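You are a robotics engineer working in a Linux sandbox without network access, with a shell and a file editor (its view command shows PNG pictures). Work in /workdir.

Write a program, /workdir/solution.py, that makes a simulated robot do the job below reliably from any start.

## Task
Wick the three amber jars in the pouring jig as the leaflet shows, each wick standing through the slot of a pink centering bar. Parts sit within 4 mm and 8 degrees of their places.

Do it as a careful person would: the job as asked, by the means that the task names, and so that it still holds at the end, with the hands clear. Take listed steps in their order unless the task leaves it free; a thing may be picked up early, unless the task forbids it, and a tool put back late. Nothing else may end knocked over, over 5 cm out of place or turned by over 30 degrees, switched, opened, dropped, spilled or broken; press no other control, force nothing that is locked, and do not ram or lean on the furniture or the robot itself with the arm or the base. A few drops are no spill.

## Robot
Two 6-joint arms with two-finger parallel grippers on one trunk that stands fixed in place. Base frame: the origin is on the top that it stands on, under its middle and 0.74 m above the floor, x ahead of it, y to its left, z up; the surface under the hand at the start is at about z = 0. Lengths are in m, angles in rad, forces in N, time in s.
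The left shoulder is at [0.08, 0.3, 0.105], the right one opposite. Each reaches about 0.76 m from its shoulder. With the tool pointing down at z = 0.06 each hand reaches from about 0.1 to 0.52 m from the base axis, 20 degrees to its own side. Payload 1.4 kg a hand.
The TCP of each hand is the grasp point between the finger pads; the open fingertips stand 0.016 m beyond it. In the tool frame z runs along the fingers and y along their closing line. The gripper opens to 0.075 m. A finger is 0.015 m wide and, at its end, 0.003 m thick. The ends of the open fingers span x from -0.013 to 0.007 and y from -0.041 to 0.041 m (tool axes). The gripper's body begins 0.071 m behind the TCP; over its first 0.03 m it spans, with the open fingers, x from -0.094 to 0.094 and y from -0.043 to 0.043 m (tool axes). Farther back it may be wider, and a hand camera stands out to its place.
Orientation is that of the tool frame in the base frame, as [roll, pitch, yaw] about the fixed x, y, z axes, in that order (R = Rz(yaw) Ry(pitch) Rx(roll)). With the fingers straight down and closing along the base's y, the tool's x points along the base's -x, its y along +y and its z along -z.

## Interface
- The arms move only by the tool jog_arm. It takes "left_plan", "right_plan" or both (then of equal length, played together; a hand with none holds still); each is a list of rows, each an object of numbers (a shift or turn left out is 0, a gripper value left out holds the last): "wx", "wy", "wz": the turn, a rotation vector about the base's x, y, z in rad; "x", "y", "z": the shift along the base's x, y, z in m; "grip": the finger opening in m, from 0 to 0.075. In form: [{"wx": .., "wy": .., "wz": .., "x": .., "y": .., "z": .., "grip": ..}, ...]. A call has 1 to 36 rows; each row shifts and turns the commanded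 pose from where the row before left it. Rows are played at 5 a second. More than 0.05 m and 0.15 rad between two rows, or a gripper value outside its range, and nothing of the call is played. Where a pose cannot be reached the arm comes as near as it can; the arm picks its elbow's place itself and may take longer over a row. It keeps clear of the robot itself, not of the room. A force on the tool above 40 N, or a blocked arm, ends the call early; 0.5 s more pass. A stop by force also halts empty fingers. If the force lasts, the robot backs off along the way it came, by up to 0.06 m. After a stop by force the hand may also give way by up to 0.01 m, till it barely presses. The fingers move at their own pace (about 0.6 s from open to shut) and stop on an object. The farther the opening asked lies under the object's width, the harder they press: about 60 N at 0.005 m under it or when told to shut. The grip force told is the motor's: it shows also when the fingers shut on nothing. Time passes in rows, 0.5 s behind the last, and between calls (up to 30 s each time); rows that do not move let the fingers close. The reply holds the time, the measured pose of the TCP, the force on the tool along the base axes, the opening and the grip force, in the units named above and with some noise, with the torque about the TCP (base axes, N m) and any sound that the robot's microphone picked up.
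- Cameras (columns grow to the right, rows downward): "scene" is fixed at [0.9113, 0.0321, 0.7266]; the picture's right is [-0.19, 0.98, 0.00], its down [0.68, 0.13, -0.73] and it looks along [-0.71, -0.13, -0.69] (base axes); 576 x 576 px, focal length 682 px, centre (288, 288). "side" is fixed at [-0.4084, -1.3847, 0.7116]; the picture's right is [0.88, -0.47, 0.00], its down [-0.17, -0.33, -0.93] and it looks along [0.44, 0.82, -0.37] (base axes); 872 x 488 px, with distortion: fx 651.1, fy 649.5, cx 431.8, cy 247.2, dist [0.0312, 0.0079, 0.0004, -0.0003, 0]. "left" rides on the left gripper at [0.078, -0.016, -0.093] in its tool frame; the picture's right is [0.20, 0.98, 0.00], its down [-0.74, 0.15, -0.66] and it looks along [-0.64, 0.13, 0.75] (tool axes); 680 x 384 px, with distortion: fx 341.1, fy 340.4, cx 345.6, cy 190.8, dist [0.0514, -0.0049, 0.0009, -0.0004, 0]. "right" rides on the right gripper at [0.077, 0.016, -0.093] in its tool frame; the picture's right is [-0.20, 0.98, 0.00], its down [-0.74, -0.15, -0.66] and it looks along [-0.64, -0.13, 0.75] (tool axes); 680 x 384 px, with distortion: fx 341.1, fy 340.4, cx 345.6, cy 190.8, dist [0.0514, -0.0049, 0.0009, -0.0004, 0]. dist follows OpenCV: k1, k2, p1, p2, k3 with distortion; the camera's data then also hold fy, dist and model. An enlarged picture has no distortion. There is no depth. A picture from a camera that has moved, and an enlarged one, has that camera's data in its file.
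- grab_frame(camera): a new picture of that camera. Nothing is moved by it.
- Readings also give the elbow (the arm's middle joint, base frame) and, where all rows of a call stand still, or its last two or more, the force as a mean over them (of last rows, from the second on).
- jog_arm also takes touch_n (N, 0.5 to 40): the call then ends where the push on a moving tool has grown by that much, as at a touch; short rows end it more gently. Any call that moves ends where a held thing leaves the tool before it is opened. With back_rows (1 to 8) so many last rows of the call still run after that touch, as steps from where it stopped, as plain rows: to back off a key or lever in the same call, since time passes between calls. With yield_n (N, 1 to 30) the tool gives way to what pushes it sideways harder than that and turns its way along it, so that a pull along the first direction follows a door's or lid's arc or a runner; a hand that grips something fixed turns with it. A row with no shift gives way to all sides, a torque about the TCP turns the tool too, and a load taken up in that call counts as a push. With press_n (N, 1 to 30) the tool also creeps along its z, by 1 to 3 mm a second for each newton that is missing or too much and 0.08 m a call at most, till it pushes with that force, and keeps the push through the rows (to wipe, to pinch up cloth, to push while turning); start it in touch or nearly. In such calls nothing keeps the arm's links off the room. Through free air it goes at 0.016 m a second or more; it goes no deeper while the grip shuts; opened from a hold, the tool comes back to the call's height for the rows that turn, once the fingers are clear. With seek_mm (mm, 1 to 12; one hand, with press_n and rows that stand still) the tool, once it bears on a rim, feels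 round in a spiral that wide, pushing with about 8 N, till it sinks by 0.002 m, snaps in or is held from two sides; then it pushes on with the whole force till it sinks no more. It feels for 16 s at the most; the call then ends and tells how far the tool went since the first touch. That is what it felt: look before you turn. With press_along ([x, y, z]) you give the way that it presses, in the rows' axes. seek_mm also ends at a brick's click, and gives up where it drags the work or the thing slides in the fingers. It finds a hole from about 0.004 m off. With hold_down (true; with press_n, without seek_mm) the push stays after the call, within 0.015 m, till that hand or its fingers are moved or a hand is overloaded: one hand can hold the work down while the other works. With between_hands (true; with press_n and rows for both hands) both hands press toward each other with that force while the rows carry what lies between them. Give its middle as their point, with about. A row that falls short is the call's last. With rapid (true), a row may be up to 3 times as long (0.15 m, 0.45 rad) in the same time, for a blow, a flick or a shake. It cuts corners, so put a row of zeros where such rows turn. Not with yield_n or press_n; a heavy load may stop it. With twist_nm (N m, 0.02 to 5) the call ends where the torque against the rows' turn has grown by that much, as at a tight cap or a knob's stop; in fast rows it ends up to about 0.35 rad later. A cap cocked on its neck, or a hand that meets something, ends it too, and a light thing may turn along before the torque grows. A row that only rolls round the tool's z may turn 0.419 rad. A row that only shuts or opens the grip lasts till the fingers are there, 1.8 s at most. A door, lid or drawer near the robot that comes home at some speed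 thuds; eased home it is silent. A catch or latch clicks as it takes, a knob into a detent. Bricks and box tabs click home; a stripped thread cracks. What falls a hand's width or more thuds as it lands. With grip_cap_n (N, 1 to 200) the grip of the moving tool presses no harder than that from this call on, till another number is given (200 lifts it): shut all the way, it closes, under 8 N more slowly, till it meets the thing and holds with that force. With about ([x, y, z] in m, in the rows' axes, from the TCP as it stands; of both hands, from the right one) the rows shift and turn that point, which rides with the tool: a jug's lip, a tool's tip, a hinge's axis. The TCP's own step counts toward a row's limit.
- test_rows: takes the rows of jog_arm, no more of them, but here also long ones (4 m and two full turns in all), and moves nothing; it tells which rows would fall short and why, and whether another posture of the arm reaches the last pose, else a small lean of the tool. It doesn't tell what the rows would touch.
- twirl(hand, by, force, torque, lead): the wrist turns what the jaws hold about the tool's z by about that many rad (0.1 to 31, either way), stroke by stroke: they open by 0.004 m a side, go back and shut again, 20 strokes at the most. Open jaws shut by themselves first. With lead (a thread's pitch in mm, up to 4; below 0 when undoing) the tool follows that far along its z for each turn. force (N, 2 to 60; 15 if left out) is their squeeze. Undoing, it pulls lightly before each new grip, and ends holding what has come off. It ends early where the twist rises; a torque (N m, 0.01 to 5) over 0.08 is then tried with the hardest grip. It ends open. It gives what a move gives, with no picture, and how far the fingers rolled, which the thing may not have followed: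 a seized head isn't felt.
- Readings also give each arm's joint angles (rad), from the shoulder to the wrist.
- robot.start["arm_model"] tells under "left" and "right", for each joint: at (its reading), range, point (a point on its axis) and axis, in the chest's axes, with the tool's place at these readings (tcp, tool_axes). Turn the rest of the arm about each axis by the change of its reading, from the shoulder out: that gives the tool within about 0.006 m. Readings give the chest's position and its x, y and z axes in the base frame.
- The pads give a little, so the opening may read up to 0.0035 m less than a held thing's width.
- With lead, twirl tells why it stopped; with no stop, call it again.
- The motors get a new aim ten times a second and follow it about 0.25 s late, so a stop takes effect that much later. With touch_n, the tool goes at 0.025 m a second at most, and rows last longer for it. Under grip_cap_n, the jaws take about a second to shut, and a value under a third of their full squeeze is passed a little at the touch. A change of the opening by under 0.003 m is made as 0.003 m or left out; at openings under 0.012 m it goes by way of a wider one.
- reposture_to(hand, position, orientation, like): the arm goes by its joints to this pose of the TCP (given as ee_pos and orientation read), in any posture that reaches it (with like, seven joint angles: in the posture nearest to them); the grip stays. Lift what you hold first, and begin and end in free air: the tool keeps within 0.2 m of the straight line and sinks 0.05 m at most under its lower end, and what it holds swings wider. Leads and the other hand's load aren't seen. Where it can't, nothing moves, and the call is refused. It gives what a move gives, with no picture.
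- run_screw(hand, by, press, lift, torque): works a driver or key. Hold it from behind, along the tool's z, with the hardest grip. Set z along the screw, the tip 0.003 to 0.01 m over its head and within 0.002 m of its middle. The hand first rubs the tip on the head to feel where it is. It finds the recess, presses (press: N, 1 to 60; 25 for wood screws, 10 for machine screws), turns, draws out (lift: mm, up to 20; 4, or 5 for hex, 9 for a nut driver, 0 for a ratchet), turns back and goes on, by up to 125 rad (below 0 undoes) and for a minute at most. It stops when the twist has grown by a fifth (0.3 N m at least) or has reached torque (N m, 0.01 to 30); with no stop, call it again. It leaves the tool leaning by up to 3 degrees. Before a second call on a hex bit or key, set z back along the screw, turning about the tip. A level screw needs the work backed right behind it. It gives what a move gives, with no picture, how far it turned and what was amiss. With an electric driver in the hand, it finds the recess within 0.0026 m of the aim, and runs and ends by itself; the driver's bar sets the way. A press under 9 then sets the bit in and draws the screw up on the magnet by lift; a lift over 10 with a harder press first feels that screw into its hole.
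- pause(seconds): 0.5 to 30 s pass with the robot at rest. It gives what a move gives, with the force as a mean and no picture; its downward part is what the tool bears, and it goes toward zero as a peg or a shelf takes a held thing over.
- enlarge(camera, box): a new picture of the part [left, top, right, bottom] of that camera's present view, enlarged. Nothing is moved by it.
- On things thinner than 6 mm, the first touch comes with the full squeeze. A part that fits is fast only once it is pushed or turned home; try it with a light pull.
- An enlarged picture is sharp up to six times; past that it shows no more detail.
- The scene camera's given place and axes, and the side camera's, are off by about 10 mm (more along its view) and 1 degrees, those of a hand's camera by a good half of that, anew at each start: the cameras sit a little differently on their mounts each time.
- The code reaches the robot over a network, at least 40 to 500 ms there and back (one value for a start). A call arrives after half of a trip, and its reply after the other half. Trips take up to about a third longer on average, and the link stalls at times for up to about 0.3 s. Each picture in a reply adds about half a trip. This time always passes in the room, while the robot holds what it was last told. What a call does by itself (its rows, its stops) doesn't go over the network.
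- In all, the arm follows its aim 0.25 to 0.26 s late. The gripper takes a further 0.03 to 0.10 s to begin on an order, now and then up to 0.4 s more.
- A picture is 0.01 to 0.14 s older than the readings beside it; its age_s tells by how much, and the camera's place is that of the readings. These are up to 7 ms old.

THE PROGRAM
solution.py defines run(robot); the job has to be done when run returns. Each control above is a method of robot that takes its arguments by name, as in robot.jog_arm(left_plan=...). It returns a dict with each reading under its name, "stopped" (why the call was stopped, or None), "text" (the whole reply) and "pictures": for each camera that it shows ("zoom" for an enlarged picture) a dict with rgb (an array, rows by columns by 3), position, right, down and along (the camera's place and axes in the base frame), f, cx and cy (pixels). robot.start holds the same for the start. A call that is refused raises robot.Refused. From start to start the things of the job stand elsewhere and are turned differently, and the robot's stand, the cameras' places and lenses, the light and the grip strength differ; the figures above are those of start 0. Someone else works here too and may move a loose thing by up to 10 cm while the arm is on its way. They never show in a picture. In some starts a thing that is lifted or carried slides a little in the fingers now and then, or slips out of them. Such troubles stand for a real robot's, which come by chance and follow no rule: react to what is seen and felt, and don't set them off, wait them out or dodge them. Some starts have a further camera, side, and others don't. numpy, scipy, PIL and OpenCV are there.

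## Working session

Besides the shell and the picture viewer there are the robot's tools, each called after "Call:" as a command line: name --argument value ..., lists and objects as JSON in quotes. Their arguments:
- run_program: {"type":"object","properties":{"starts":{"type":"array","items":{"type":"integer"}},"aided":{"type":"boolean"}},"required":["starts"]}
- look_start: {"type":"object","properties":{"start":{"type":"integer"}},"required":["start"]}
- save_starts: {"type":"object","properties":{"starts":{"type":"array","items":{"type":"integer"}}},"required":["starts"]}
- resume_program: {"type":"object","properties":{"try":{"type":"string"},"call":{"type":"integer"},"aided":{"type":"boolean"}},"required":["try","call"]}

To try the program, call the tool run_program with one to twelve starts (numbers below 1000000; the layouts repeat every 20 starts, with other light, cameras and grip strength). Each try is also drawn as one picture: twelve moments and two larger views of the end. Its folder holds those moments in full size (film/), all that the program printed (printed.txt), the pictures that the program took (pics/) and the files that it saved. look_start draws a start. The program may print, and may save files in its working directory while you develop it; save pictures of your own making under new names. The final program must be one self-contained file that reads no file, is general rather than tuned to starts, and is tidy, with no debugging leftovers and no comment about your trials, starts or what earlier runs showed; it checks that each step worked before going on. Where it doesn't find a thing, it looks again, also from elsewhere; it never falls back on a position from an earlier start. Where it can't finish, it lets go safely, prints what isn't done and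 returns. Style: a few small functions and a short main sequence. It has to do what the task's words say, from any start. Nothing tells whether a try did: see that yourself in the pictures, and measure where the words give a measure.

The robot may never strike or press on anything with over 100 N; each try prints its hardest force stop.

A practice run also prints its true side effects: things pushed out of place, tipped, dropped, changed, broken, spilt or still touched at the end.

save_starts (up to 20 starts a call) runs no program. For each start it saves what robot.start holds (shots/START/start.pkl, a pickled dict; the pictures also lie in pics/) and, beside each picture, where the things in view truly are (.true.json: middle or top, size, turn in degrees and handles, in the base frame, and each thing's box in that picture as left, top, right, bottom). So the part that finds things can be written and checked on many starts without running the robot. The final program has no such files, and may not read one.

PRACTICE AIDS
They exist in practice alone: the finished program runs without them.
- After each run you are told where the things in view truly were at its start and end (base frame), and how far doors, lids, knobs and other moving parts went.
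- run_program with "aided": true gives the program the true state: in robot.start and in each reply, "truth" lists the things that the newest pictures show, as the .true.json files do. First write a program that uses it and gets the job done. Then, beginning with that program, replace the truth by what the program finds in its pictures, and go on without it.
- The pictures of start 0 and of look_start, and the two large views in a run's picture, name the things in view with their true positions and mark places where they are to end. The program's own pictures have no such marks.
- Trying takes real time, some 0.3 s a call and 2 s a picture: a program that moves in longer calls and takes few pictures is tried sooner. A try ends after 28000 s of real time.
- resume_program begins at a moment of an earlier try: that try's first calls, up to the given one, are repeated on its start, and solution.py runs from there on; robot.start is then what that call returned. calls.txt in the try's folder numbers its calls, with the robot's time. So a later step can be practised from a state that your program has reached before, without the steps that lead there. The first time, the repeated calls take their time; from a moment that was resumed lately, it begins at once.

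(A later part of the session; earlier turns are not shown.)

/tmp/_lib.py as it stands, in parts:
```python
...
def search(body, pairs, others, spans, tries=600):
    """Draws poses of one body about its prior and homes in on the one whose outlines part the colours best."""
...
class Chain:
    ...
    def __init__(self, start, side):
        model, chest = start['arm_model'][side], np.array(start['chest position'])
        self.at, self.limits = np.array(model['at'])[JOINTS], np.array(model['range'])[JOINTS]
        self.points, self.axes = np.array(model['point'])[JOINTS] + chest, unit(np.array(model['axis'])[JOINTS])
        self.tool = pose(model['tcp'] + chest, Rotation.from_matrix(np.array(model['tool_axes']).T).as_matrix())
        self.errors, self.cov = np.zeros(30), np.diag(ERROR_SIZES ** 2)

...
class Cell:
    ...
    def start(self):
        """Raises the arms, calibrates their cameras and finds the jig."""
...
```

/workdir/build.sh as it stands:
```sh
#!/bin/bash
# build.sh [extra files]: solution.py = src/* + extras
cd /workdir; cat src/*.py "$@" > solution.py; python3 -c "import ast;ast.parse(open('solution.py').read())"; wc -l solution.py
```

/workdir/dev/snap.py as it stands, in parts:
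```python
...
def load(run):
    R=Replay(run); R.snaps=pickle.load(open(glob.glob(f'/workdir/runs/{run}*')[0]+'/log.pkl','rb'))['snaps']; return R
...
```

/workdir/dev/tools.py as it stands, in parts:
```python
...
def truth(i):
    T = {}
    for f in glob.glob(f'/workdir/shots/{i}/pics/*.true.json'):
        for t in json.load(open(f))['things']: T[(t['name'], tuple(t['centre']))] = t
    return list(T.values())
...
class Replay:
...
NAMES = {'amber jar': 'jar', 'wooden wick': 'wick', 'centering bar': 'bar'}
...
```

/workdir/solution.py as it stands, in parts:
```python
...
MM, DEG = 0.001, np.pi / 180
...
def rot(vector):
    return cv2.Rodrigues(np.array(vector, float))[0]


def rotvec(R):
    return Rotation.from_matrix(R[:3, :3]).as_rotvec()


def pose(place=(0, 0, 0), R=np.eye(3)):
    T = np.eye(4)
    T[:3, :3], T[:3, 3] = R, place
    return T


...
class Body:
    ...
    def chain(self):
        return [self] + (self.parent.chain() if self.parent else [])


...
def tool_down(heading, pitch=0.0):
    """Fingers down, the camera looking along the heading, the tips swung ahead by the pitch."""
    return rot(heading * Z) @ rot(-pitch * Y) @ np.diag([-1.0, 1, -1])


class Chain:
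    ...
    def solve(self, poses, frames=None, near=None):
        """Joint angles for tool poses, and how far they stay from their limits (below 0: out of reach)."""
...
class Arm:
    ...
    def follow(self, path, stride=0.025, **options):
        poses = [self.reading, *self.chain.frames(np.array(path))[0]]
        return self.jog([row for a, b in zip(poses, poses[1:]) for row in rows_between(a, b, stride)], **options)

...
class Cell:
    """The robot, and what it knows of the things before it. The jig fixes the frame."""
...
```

View /workdir/view/a.png

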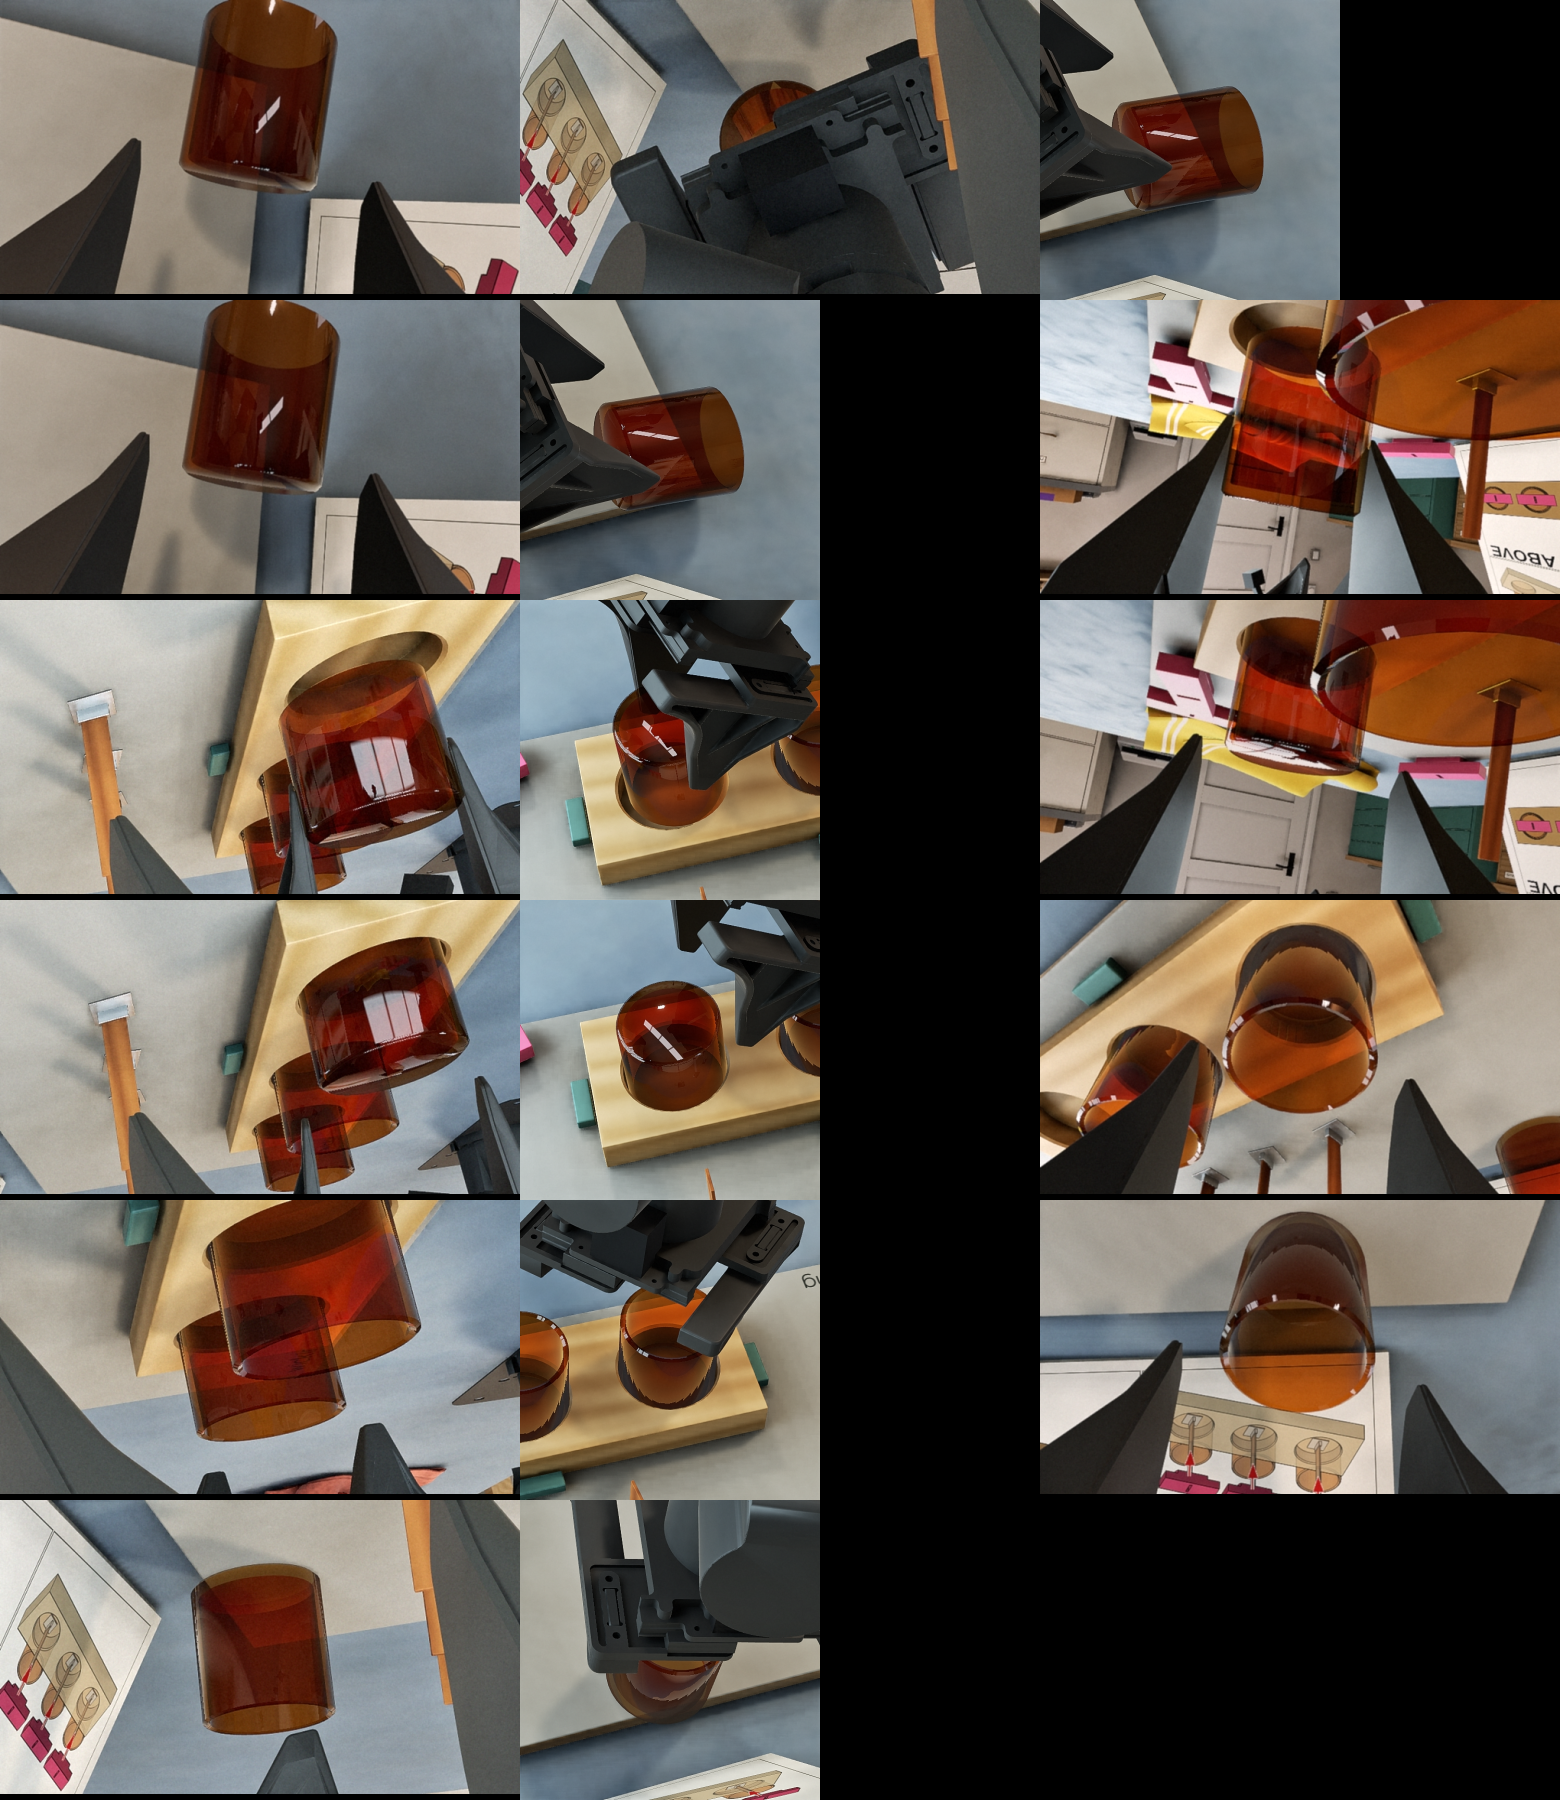

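```bash
cd /workdir; grep -n "" runs/011_start8/dbg.txt | sed -n '/#48[0-9]/,$p' | cut -c1-200 | head -60; sed -n '490,502p' runs/011_start8/calls.txt | cut -c1-300
```

```text
194:#483   grip 75.0 -> 75.1 [-0.3 -0.1 -0.0|0.1 -0.3 0.1]
195:#484   fix True [-0.1 -0.0 0.2|0.0 0.0 -0.0]
196:#484 PLAN right bar [ 138. -324.   12.] -> [ 364. -176.   26.] relay g13 cost 5.4
197:#485   grip 35.0 -> 35.1 [-0.7 -0.5 0.6|-0.1 -0.0 -0.2]
198:#487   fix True [0.0 -0.0 0.1|0.2 -0.2 0.1]
199:#488   look hand [0.2 0.1 -0.2|-0.0 0.0 0.0] | bar 0.77 err(-0.2 -0.4 0.3 y-0 t90/90 z12) d[0.2 -0.1 -0.1|-0.3 0.3 -0.0]
200:#491 #496   settle [-5.6 -1.9 -32.8|5.7 0.5 0.8]
201:#496   look hand [-0.2 -0.5 0.0|0.1 -0.1 -0.1] | bar 0.85 err(-0.3 -0.2 0.3 y-0 t90/90 z12) d[-0.1 0.0 0.1|-0.2 -0.2 0.3]
202:#499 #501   advance short 70.0 [-5.2 -2.6 -69.7|5.7 0.2 0.5]
203:#501   grip 35.0 -> 35.1 [-0.0 0.0 0.0|-0.0 0.0 -0.0]
204:TROUBLE the fingers did not get a bar
205:#504   fix True [0.1 0.1 -0.2|-0.1 -0.1 -0.0]
206:#505   fix True [0.1 0.0 -0.2|0.3 -0.3 0.1]
207:#507   grip 75.0 -> 75.1 [0.8 0.1 -0.3|-0.0 0.2 0.5]
208:#508   fix True [0.1 0.1 0.0|0.1 -0.1 -0.0]
209:#509 FIND bar 2 -> 3 err(0.1 -0.3 0.7 y0 t90/90 z12)
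210:#509 PLAN right bar [ 139. -325.   13.] -> [ 394. -136.   26.] relay g10 cost 5.5
211:#510   grip 35.0 -> 35.1 [0.0 0.0 0.0|-0.0 -0.0 0.0]
212:#513   fix True [0.2 -0.6 0.4|-0.0 0.2 -0.1]
213:#514   look hand [0.1 0.1 -0.0|-0.0 0.0 0.0] | bar 0.78 err(-0.2 -0.6 0.0 y-0 t90/90 z12) d[0.3 -0.7 0.2|0.2 -0.2 0.2]
214:#517 #522   settle [18.2 4.5 -10.3|8.1 0.5 -107.3]
215:#522   look hand [-0.7 -0.7 -0.1|0.1 -0.1 -0.1] | bar 0.52 err(-0.4 -0.0 0.5 y-0 t90/90 z12) d[-0.5 0.4 0.3|-0.2 -0.0 0.0]
216:#525 #527   advance short 50.5 [17.3 5.3 -47.1|7.9 -0.0 -107.4]
217:#527   grip 35.0 -> 35.1 [0.0 0.0 0.0|-0.0 0.0 -0.0]
218:TROUBLE the fingers did not get a bar
219:#530   fix True [0.1 -0.0 -0.1|-0.0 -0.0 -0.0]
220:#531   fix True [-0.1 0.2 0.6|0.1 0.0 -0.2]
221:#533   grip 75.0 -> 75.1 [-1.0 -1.1 -0.8|0.2 0.1 -0.1]
222:#534   fix True [0.1 0.1 0.0|0.0 -0.1 -0.0]
223:#535 FIND bar 2 -> 3 err(0.0 -0.2 0.1 y-0 t90/90 z12)
224:#535 PLAN right bar [ 139. -324.   12.] -> [ 394. -136.   26.] relay g10 cost 5.6
225:#536   grip 35.0 -> 35.1 [0.4 0.3 0.7|-0.0 0.0 0.0]
226:#539   fix True [-0.3 -0.3 0.4|0.1 -0.1 0.1]
227:#540   look hand [-0.0 0.0 0.0|-0.0 -0.0 0.0] | bar 0.73 err(-0.3 -0.5 0.1 y-0 t90/90 z12) d[0.4 -0.0 0.3|-0.3 0.2 -0.1]
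228:#542 #547   settle [-3.0 5.2 -18.0|-2.6 -0.8 -11.9]
229:#547   look hand [-0.5 0.4 0.2|0.0 -0.0 -0.1] | bar 0.80 err(-0.3 -0.1 0.3 y-0 t90/90 z12) d[-0.4 0.2 0.1|-0.1 -0.0 -0.2]
230:#550 #552   advance short 55.1 [-3.6 5.9 -54.6|-2.3 -0.8 -11.9]
231:#552   grip 35.0 -> 35.1 [0.0 0.0 -0.0|0.0 -0.0 0.0]
232:TROUBLE the fingers did not get a bar
233:#556   grip 75.0 -> 75.1 [-0.2 -0.8 0.1|-0.1 0.1 -0.2]
234:#557   fix True [0.4 0.3 -0.3|0.1 -0.0 0.1]
235:#559   fix True [0.1 0.1 -0.4|0.0 -0.0 0.0]
236:#561   fix True [-0.3 -0.2 0.4|0.0 0.0 -0.0]
237:#563   fix False [0.0 0.0 0.0|-0.0 0.0 -0.0]
238:#565   fix True [0.1 -0.3 -0.3|0.0 -0.0 0.1]
239:#567   fix True [-0.1 0.2 0.4|0.1 0.0 0.1]
240:#569   fix True [-0.4 0.5 0.3|-0.1 0.0 0.0]
241:#571   fix False [0.0 -0.0 0.0|-0.0 0.0 0.0]
242:#573   fix True [-0.2 0.3 0.3|-0.1 -0.0 -0.0]
243:#574 FIND bar 2 -> 3 err(-0.1 -0.8 -0.2 y0 t90/90 z12)
244:#574 PLAN right bar [ 138. -325.   12.] -> [ 364. -176.   26.] relay g13 cost 5.4
245:#575   grip 35.0 -> 35.1 [0.1 -0.3 -0.6|-0.0 -0.1 -0.3]
246:#577   fix True [-0.5 0.1 0.4|-0.0 -0.0 -0.1]
247:#578   look hand [-0.0 0.0 0.0|-0.0 -0.0 -0.0] | bar 0.64 err(0.1 -1.9 -1.3 y-0 t90/90 z12) d[1.1 -1.2 -0.3|-0.3 -0.0 0.2]
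248:#580 #585   settle [-7.4 -3.7 -29.7|5.1 0.4 0.2]
249:#585   look hand [0.4 -0.0 0.0|0.1 -0.1 0.0] | bar 0.82 err(-0.1 -0.5 -0.1 y-0 t90/90 z12) d[-1.4 1.2 0.3|-0.2 -0.0 0.1]
250:#588 #590   advance short 66.0 [-5.7 -4.0 -65.7|5.2 0.4 0.1]
251:#590   grip 35.0 -> 35.1 [0.0 -0.0 0.0|0.0 -0.0 -0.0]
252:TROUBLE the fingers did not get a bar
253:#594   grip 75.0 -> 75.1 [0.7 -0.4 -0.2|0.1 -0.1 0.1]
490 715.0 s enlarge
491 715.3 s enlarge
492 717.8 s jog_arm
493 718.7 s jog_arm
494 719.7 s jog_arm
495 720.6 s jog_arm
496 721.5 s jog_arm
497 721.7 s enlarge
498 722.0 s enlarge
499 722.3 s enlarge
500 723.6 s jog_arm
501 724.5 s jog_arm
502 725.6 s jog_arm
```

View /workdir/runs/011_start8/film.png

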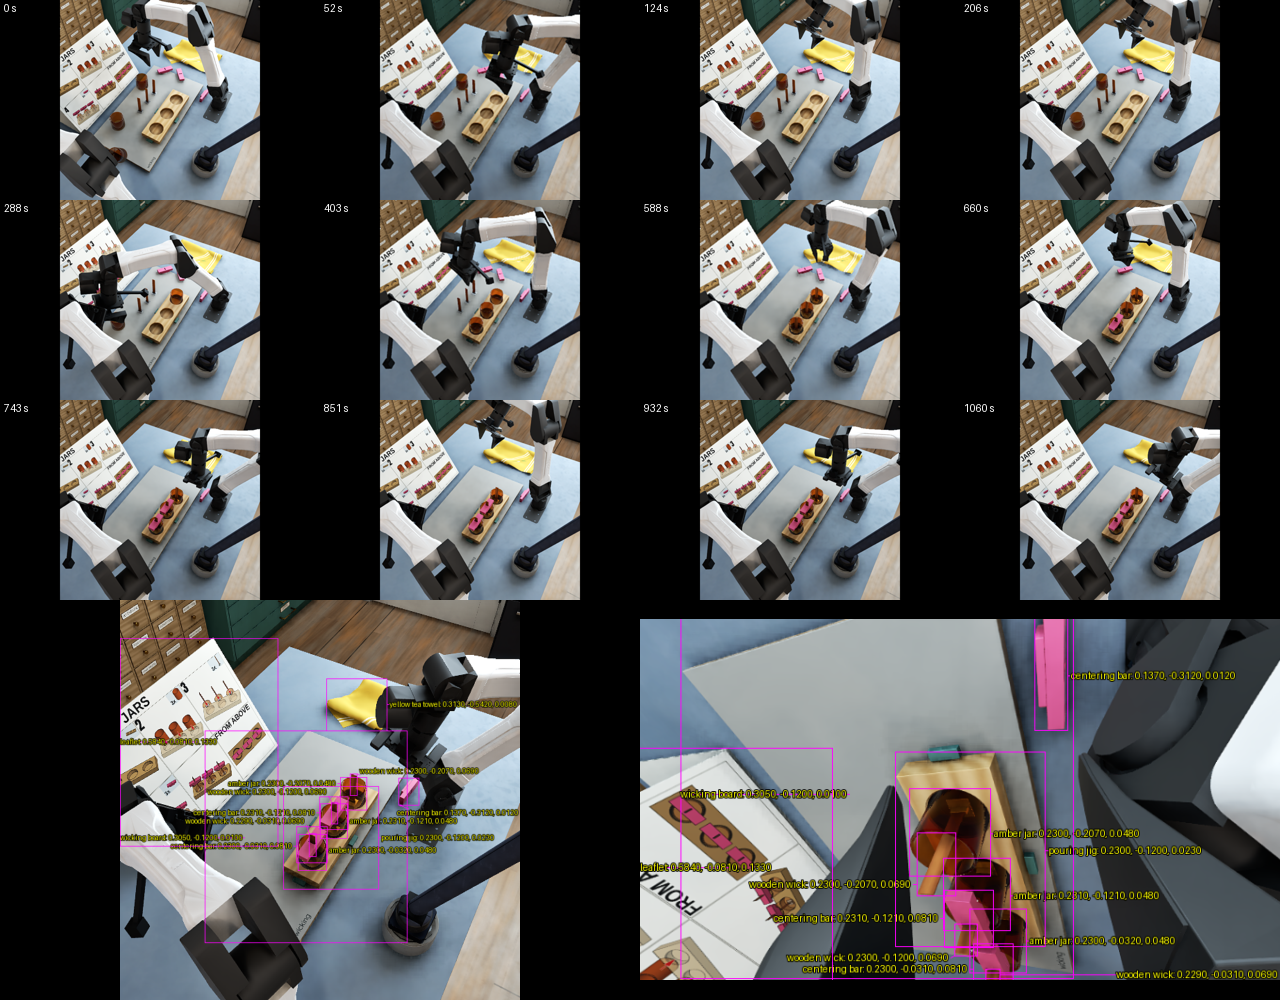

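```bash
cd /workdir/dev; export OMP_NUM_THREADS=1; python3 - <<'E'
from tools import *
R=Replay('011_start8')
print(R.start['chest position'], R.start['arm_model']['right'])
for n in [486,491,492,495,499,500,511,512,517,537,538,542]:
    e=R.log[n]
    if e[0]=='jog_arm':
        print(n,len(list(e[1].values())[0]),e[2]['stopped'],e[2]['right_ee_pos'],e[2]['right_orientation'],e[2]['right_joint angles']); print('    ',e[2]['text'][:400].replace('\n',' | '))
E
```

```text
[0.0, 0.0001, 0.105] {'at': [0.00454, 0.43424, 0.0, 1.26955, 1.43292, 1.56591, 0.00803], 'range': [[-2.58309, 3.01942], [-1.53589, 2.05949], [0.0, 0.0], [0.03491, 3.05433], [-1.53589, 1.53589], [0.03491, 3.10669], [-2.05949, 2.05949]], 'point': [[0.06, -0.3, -0.0409], [0.08, -0.2999, 0.0], [0.08, -0.2999, 0.0], [0.1911, -0.2994, 0.2395], [0.4419, -0.2983, 0.2665], [0.4817, -0.2981, 0.1927], [0.4424, -0.2981, 0.1572]], 'axis': [[0.0, 0.0, 1.0], [-0.0045, 1.0, 0.0], [0.0, 0.0, 0.0], [-0.0045, 1.0, 0.0], [-0.0045, 1.0, 0.0], [-1.0, -0.0045, -0.0048], [0.0047, 0.005, -1.0]], 'slides': [False, False, False, False, False, False, False], 'tcp': [0.399, -0.2973, 0.026], 'tool_axes': [[-1.0, 0.0035, -0.0047], [0.0035, 1.0, 0.005], [0.0047, 0.005, -1.0]]}
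491 11 None [0.1516, -0.307, 0.0993] [3.119, -0.007, -1.648] [0.365, -0.667, 0.0, 2.372, 1.459, 1.567, -1.127]
     t: 717.8 | left_ee_pos: [0.3746, 0.1632, 0.1718] | left_orientation: [-3.124, 0.623, 1.789] | left_contact_force: [-0.4, 0.4, -0.4] | left_torque: [-0.02, -0.03, 0.01] | left_finger_gap: 0.0751 | left_finger_force: 0.1 | left_joint angles: [0.246, 0.086, 0.0, 1.587, 1.176, 1.012, -1.026] | left_elbow: [0.101, 0.2899, 0.3679] | right_ee_pos: [0.1516, -0.307, 0.0993] | right_orientation: [3.119, -0.007, -1.648] | right_c
492 5 None [0.1515, -0.307, 0.0993] [3.119, -0.007, -1.65] [0.365, -0.667, 0.0, 2.372, 1.459, 1.567, -1.127]
     t: 718.7 | left_ee_pos: [0.3746, 0.1632, 0.1718] | left_orientation: [-3.124, 0.623, 1.789] | left_contact_force: [1.1, 0.2, 0.2] | left_torque: [0.02, 0.0, 0.01] | left_finger_gap: 0.0751 | left_finger_force: 0.0 | left_joint angles: [0.246, 0.086, 0.0, 1.587, 1.176, 1.012, -1.026] | left_elbow: [0.101, 0.2899, 0.3679] | right_ee_pos: [0.1515, -0.307, 0.0993] | right_orientation: [3.119, -0.007, -1.65] | right_contact
495 5 None [0.1514, -0.307, 0.0992] [3.119, -0.007, -1.65] [0.365, -0.667, 0.0, 2.374, 1.459, 1.567, -1.127]
     t: 721.5 | left_ee_pos: [0.3747, 0.1632, 0.1718] | left_orientation: [-3.124, 0.623, 1.789] | left_contact_force: [-0.3, -0.7, -0.2] | left_torque: [0.01, 0.02, 0.0] | left_finger_gap: 0.0751 | left_finger_force: 0.1 | left_joint angles: [0.246, 0.086, 0.0, 1.587, 1.176, 1.012, -1.026] | left_elbow: [0.101, 0.2899, 0.3679] | right_ee_pos: [0.1514, -0.307, 0.0992] | right_orientation: [3.119, -0.007, -1.65] | right_cont
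499 1 None [0.1514, -0.3071, 0.0991] [3.119, -0.007, -1.65] [0.365, -0.667, 0.0, 2.374, 1.459, 1.567, -1.127]
     t: 723.6 | left_ee_pos: [0.3747, 0.1632, 0.1718] | left_orientation: [-3.124, 0.623, 1.789] | left_contact_force: [0.1, 0.6, 0.3] | left_torque: [0.02, 0.02, -0.02] | left_finger_gap: 0.0751 | left_finger_force: 0.0 | left_joint angles: [0.246, 0.086, 0.0, 1.587, 1.176, 1.012, -1.026] | left_elbow: [0.101, 0.2899, 0.3679] | right_ee_pos: [0.1514, -0.3071, 0.0991] | right_orientation: [3.119, -0.007, -1.65] | right_cont
500 2 None [0.1514, -0.3071, 0.0991] [3.117, -0.007, -1.65] [0.365, -0.667, 0.0, 2.374, 1.459, 1.567, -1.127]
     t: 724.5 | left_ee_pos: [0.3747, 0.1632, 0.1718] | left_orientation: [-3.124, 0.623, 1.789] | left_contact_force: [-0.6, 0.3, -0.3] | left_torque: [-0.01, -0.01, 0.0] | left_finger_gap: 0.0751 | left_finger_force: 0.0 | left_joint angles: [0.246, 0.086, 0.0, 1.587, 1.176, 1.012, -1.026] | left_elbow: [0.101, 0.2899, 0.3679] | right_ee_pos: [0.1514, -0.3071, 0.0991] | right_orientation: [3.117, -0.007, -1.65] | right_co
511 6 None [0.1558, -0.3037, 0.0875] [3.011, 0.108, -1.679] [0.164, -0.574, 0.0, 2.372, 1.442, 1.433, -1.312]
     t: 741.9 | left_ee_pos: [0.3747, 0.1632, 0.1718] | left_orientation: [-3.124, 0.623, 1.789] | left_contact_force: [-0.5, 1.2, -0.4] | left_torque: [0.0, -0.01, 0.03] | left_finger_gap: 0.0751 | left_finger_force: 0.1 | left_joint angles: [0.246, 0.086, 0.0, 1.587, 1.176, 1.012, -1.026] | left_elbow: [0.101, 0.2899, 0.3679] | right_ee_pos: [0.1558, -0.3037, 0.0875] | right_orientation: [3.011, 0.108, -1.679] | right_con
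517 26 None [0.148, -0.3128, 0.0777] [2.925, -0.127, -2.894] [-0.197, -0.349, 0.0, 2.349, 1.349, 1.429, -0.447]
     t: 746.7 | left_ee_pos: [0.3747, 0.1632, 0.1718] | left_orientation: [-3.124, 0.623, 1.789] | left_contact_force: [0.5, -1.2, -0.2] | left_torque: [0.03, 0.01, -0.01] | left_finger_gap: 0.0751 | left_finger_force: 0.2 | left_joint angles: [0.246, 0.086, 0.0, 1.587, 1.176, 1.012, -1.026] | left_elbow: [0.101, 0.2899, 0.3679] | right_ee_pos: [0.148, -0.3128, 0.0777] | right_orientation: [2.925, -0.127, -2.894] | right_co
537 6 None [0.1961, -0.3889, 0.1606] [2.773, 0.122, 2.812] [-0.831, -0.216, 0.0, 1.906, 1.532, 1.192, -0.538]
     t: 777.6 | left_ee_pos: [0.3748, 0.1631, 0.1713] | left_orientation: [-3.124, 0.625, 1.789] | left_contact_force: [-0.4, 0.1, 0.0] | left_torque: [0.02, 0.04, 0.05] | left_finger_gap: 0.0751 | left_finger_force: 0.0 | left_joint angles: [0.246, 0.086, 0.0, 1.587, 1.176, 1.012, -1.026] | left_elbow: [0.101, 0.2899, 0.3679] | right_ee_pos: [0.1961, -0.3889, 0.1606] | right_orientation: [2.773, 0.122, 2.812] | right_conta
542 17 None [0.1456, -0.3344, 0.0802] [-3.114, -0.255, 1.683] [-0.871, -0.372, 0.0, 2.379, 1.363, 1.454, 0.572]
     t: 782.9 | left_ee_pos: [0.3748, 0.163, 0.1713] | left_orientation: [-3.124, 0.625, 1.789] | left_contact_force: [0.9, -0.7, -0.1] | left_torque: [0.0, -0.01, 0.02] | left_finger_gap: 0.0751 | left_finger_force: 0.1 | left_joint angles: [0.246, 0.086, 0.0, 1.587, 1.176, 1.012, -1.026] | left_elbow: [0.101, 0.2899, 0.3679] | right_ee_pos: [0.1456, -0.3344, 0.0802] | right_orientation: [-3.114, -0.255, 1.683] | right_con
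```

```bash
cd /workdir; cp solution.py /tmp/solution_prev.py; cat > dev/exp5.py <<'E'

import pickle
def run(robot):
    cell = Cell(robot); arm = cell.arms[1]; out = []
    arm.follow(arm.chain.solve(pose((0.26, -0.3, 0.14), tool_down(0)), arm.chain.frames)[0])
    shown = set()
    for r in (0.05, 0.07, 0.09, 0.11, 0.13, 0.16):
      for lean in (15, 0, -10, -20, -30, -40):
        for head in (-110, -90, -45, 0, 45, 90, 110):
            T = pose((0.06 + r, -0.3, 0.02), rot(-lean * DEG * Y) @ tool_down(head * DEG))
            q, m = arm.chain.solve(T, arm.chain.frames)
            if m[0] < 0: continue
            shift, turn = (T - arm.reading)[:3, 3], rotvec(T[:3, :3] @ arm.reading[:3, :3].T)
            rep = robot.test_rows(right_plan=[dict(zip(('x', 'y', 'z', 'wx', 'wy', 'wz'), np.r_[shift, turn].tolist()))])
            out.append((r, lean, head, T, q[0], {k: v for k, v in rep.items() if k != 'pictures'}))
            key = ''.join(c for c in rep['text'] if c.isalpha())
            if key not in shown and len(shown) < 7:
                shown.add(key); print(r, lean, head, list(rep), rep['text'][:600])
    pickle.dump((robot.start, out), open('t.pkl', 'wb'))
E
./build.sh dev/exp5.py
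```

```text
1411 solution.py
```

Call:
run_program --starts '[8]' --aided true

```text
start 8: the program ran to its end; ended at 48 s after 253 calls; force stops 0; side effects: none; picture: runs/012_start8/film.png
truly, at the start (base frame, m): amber jar middle [0.295, 0.144, 0.039], turned 82.0 degrees; wooden wick middle [0.345, -0.085, 0.058], turned -82.0 degrees; centering bar middle [0.29, -0.367, 0.02], turned -50.0 degrees; amber jar middle [0.384, 0.023, 0.042], turned -34.0 degrees; wooden wick middle [0.345, -0.145, 0.058], turned -100.0 degrees; centering bar middle [0.137, -0.312, 0.012], turned 85.0 degrees; amber jar middle [0.417, -0.215, 0.042], turned -26.0 degrees; wooden wick middle [0.345, -0.205, 0.058], turned -87.0 degrees; centering bar middle [0.373, -0.359, 0.02], turned 52.0 degrees; wicking board middle [0.305, -0.12, 0.01], turned -90.0 degrees; pouring jig middle [0.23, -0.12, 0.023], turned -90.0 degrees; leaflet middle [0.584, -0.081, 0.133], turned -90.0 degrees; yellow tea towel middle [0.313, -0.542, 0.008], its own corners [[0.161, -0.497, 0.001], [0.163, -0.628, 0.001], [0.208, -0.587, 0.006], [0.374, -0.434, 0.001]], 35% lying open; orange t-shirt middle [0.081, 0.578, 0.032], its own corners (two of the hem, then the upper outer ends) [[0.085, 0.499, 0.001], [0.077, 0.571, 0.001], [0.179, 0.627, 0.001], [0.004, 0.523, 0.001]], the middle of its top edge [0.103, 0.662, 0.005], 20% lying open
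truly, at the end (base frame, m): amber jar middle [0.295, 0.144, 0.039], turned 82.0 degrees; wooden wick middle [0.345, -0.085, 0.058], turned -82.0 degrees; centering bar middle [0.29, -0.367, 0.02], turned -50.0 degrees; amber jar middle [0.384, 0.023, 0.042], turned -34.0 degrees; wooden wick middle [0.345, -0.145, 0.058], turned -100.0 degrees; centering bar middle [0.137, -0.312, 0.012], turned 85.0 degrees; amber jar middle [0.417, -0.215, 0.042], turned -26.0 degrees; wooden wick middle [0.345, -0.205, 0.058], turned -87.0 degrees; centering bar middle [0.373, -0.359, 0.02], turned 52.0 degrees; pouring jig middle [0.23, -0.12, 0.023], turned -90.0 degrees; wicking board middle [0.305, -0.12, 0.01], turned -90.0 degrees; yellow tea towel middle [0.313, -0.542, 0.008], its own corners [[0.161, -0.497, 0.001], [0.163, -0.628, 0.001], [0.208, -0.587, 0.006], [0.374, -0.434, 0.001]], 35% lying open; leaflet middle [0.584, -0.081, 0.133], turned -90.0 degrees; orange t-shirt middle [0.081, 0.578, 0.032], its own corners (two of the hem, then the upper outer ends) [[0.085, 0.499, 0.001], [0.077, 0.571, 0.001], [0.179, 0.627, 0.001], [0.004, 0.523, 0.001]], the middle of its top edge [0.103, 0.662, 0.005], 20% lying open
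0.05 15 -110 ['stopped', 'text', 'right hand would fall short', 'truth', 'pictures'] right hand would fall short: row 1 (row 1: the arm would meet the robot's body; short by 0.092 m and 0.925 rad; no clear posture reaches the last pose from here)
0.05 -40 0 ['stopped', 'text', 'right hand would fall short', 'truth', 'pictures'] right hand would fall short: row 1 (row 1: the arm would meet the robot's body; short by 0.061 m and 0.209 rad; no clear posture reaches the last pose from here; it does with the tool turned by [-0.279, 0.367, 0.244] rad about the base axes)
0.09 -10 -45 ['stopped', 'text', 'every row is in reach', 'truth', 'pictures'] every row is in reach
0.09 -20 45 ['stopped', 'text', 'right hand would fall short', 'truth', 'pictures'] right hand would fall short: row 1 (row 1: the arm would meet the robot's body; short by 0.019 m and 0.105 rad; another posture of the arm reaches the last pose)
```

```bash
cd /workdir/dev; export OMP_NUM_THREADS=1; python3 - <<'E'
from tools import *
import re
start,out=pickle.load(open('/workdir/runs/012_start8/t.pkl','rb'))
rows={}
for r,lean,head,T,q,rep in out:
    t=rep['text']; m=re.search(r'short by ([\d.]+) m',t)
    rows.setdefault((r,lean),{})[head]=('ok' if 'in reach' in t else ('*' if 'another posture of the arm reaches' in t else '')+'%.0f'%(float(m.group(1))*1000))+'/%.2f'%q[2]
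for k,v in rows.items(): print(k,*['%10s'%v.get(h,'-') for h in (-110, -90, -45, 0, 45, 90, 110)])
import csv
for i in range(20):
    print(i,[ (round(t['centre'][0]*1000),round(t['centre'][1]*1000),int(t['yaw']),t['tilt']) for t in truth(i) if t['name'] in NAMES and np.hypot(t['centre'][0]-.06,abs(t['centre'][1])-.3)<0.19])
E
```

```text
(0.05, 15)    92/2.80    85/2.79    63/2.77   111/2.76   110/2.77    85/2.79    92/2.80
(0.05, 0)    87/2.76    80/2.74    53/2.72    98/2.70    99/2.72    80/2.74    88/2.76
(0.05, -10)    83/2.72    75/2.70    46/2.67    89/2.65    88/2.67    77/2.70    83/2.72
(0.05, -20)    78/2.67    71/2.65    38/2.61    80/2.59    74/2.61    72/2.65    79/2.67
(0.05, -30)    73/2.61    66/2.59    31/2.55    71/2.53    59/2.55    68/2.59    74/2.61
(0.05, -40)    69/2.55    61/2.53    31/2.48    61/2.46    35/2.48    63/2.53    70/2.55
(0.07, 15)    78/2.81    71/2.79    46/2.76    96/2.75    97/2.76    72/2.79    80/2.81
(0.07, 0)    72/2.74    65/2.72    34/2.68    84/2.66    83/2.68    66/2.72    73/2.74
(0.07, -10)    66/2.69    60/2.66    24/2.62    74/2.60    72/2.62    60/2.66    67/2.69
(0.07, -20)    60/2.62    53/2.60    12/2.55    63/2.53    56/2.55    54/2.60    60/2.62
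(0.07, -30)    52/2.55    45/2.53     5/2.47    49/2.45    30/2.47    47/2.53    51/2.55
(0.07, -40)    40/2.48    36/2.45     9/2.40    33/2.38    10/2.40    37/2.45    39/2.48
(0.09, 15)    64/2.81    57/2.79    30/2.75    85/2.73    85/2.75    59/2.79    66/2.81
(0.09, 0)    57/2.72    50/2.69    15/2.64    71/2.62    69/2.64    51/2.69    57/2.72
(0.09, -10)    48/2.65    42/2.62    ok/2.56    59/2.54    53/2.56    44/2.62    48/2.65
(0.09, -20)    36/2.57    32/2.54    ok/2.48    45/2.46   *19/2.48    34/2.54    34/2.57
(0.09, -30)    18/2.49    18/2.46    ok/2.40    26/2.37    ok/2.40    17/2.46    19/2.49
(0.09, -40)     4/2.40    ok/2.37    ok/2.32    ok/2.29    ok/2.32    ok/2.37     6/2.40
(0.11, 15)    50/2.80    44/2.78     8/2.72    72/2.70    73/2.72    45/2.78    51/2.80
(0.11, 0)    39/2.69    33/2.65    ok/2.59    57/2.57    53/2.59    35/2.65    38/2.69
(0.11, -10)    24/2.60    22/2.57    ok/2.50    43/2.47    ok/2.50    23/2.57    23/2.60
(0.11, -20)     7/2.51    ok/2.47    ok/2.41    24/2.38    ok/2.41    ok/2.47     9/2.51
(0.11, -30)    ok/2.42    ok/2.38    ok/2.32    ok/2.29    ok/2.32    ok/2.38    ok/2.42
(0.11, -40)    ok/2.32    ok/2.29    ok/2.23    ok/2.20    ok/2.23    ok/2.29    ok/2.33
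(0.13, 15)    33/2.79    27/2.76    ok/2.69    60/2.66    60/2.69    25/2.76    28/2.79
(0.13, 0)    13/2.65     8/2.61    ok/2.54    42/2.51    ok/2.54    ok/2.61    13/2.65
(0.13, -10)    ok/2.55    ok/2.51    ok/2.43    25/2.41    ok/2.43    ok/2.51    ok/2.55
(0.13, -20)    ok/2.44    ok/2.41    ok/2.33    ok/2.30    ok/2.33    ok/2.41    ok/2.44
(0.13, -30)    ok/2.34    ok/2.31    ok/2.23    ok/2.21    ok/2.23    ok/2.31    ok/2.34
(0.13, -40)    ok/2.24    ok/2.21    ok/2.14    ok/2.11    ok/2.14    ok/2.21    ok/2.24
(0.16, 15)    ok/2.75    ok/2.71    ok/2.62    41/2.59    15/2.62    ok/2.71    ok/2.75
(0.16, 0)    ok/2.57    ok/2.53    ok/2.45    11/2.41    ok/2.45    ok/2.53    ok/2.57
(0.16, -10)    ok/2.46    ok/2.41    ok/2.33    ok/2.29    ok/2.33    ok/2.41    ok/2.46
(0.16, -20)    ok/2.34    ok/2.30    ok/2.21    ok/2.18    ok/2.21    ok/2.30    ok/2.34
(0.16, -30)    ok/2.22    ok/2.18    ok/2.10    ok/2.07    ok/2.10    ok/2.18    ok/2.22
(0.16, -40)    ok/2.11    ok/2.08    ok/2.00    ok/1.97    ok/2.00    ok/2.08    ok/2.11
0 [(224, -346, -9, 90)]
1 [(193, -331, -43, 90)]
2 []
3 [(147, -169, 83, 0)]
4 [(201, -173, -65, 22)]
5 [(191, -209, 50, 8)]
6 [(176, -335, -60, 19)]
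7 []
8 [(137, -312, 85, 90)]
9 [(230, -220, -87, 0), (169, -225, 105, 0)]
10 [(200, -179, -162, 18)]
11 [(239, -247, 14, 0)]
12 []
13 []
14 [(218, -334, 52, 19)]
15 [(182, -187, 124, 0), (224, -283, -39, 0)]
16 [(194, -216, -83, 0)]
17 [(196, -218, 167, 17)]
18 [(185, -159, -63, 0)]
19 [(167, -191, -11, 0)]
```

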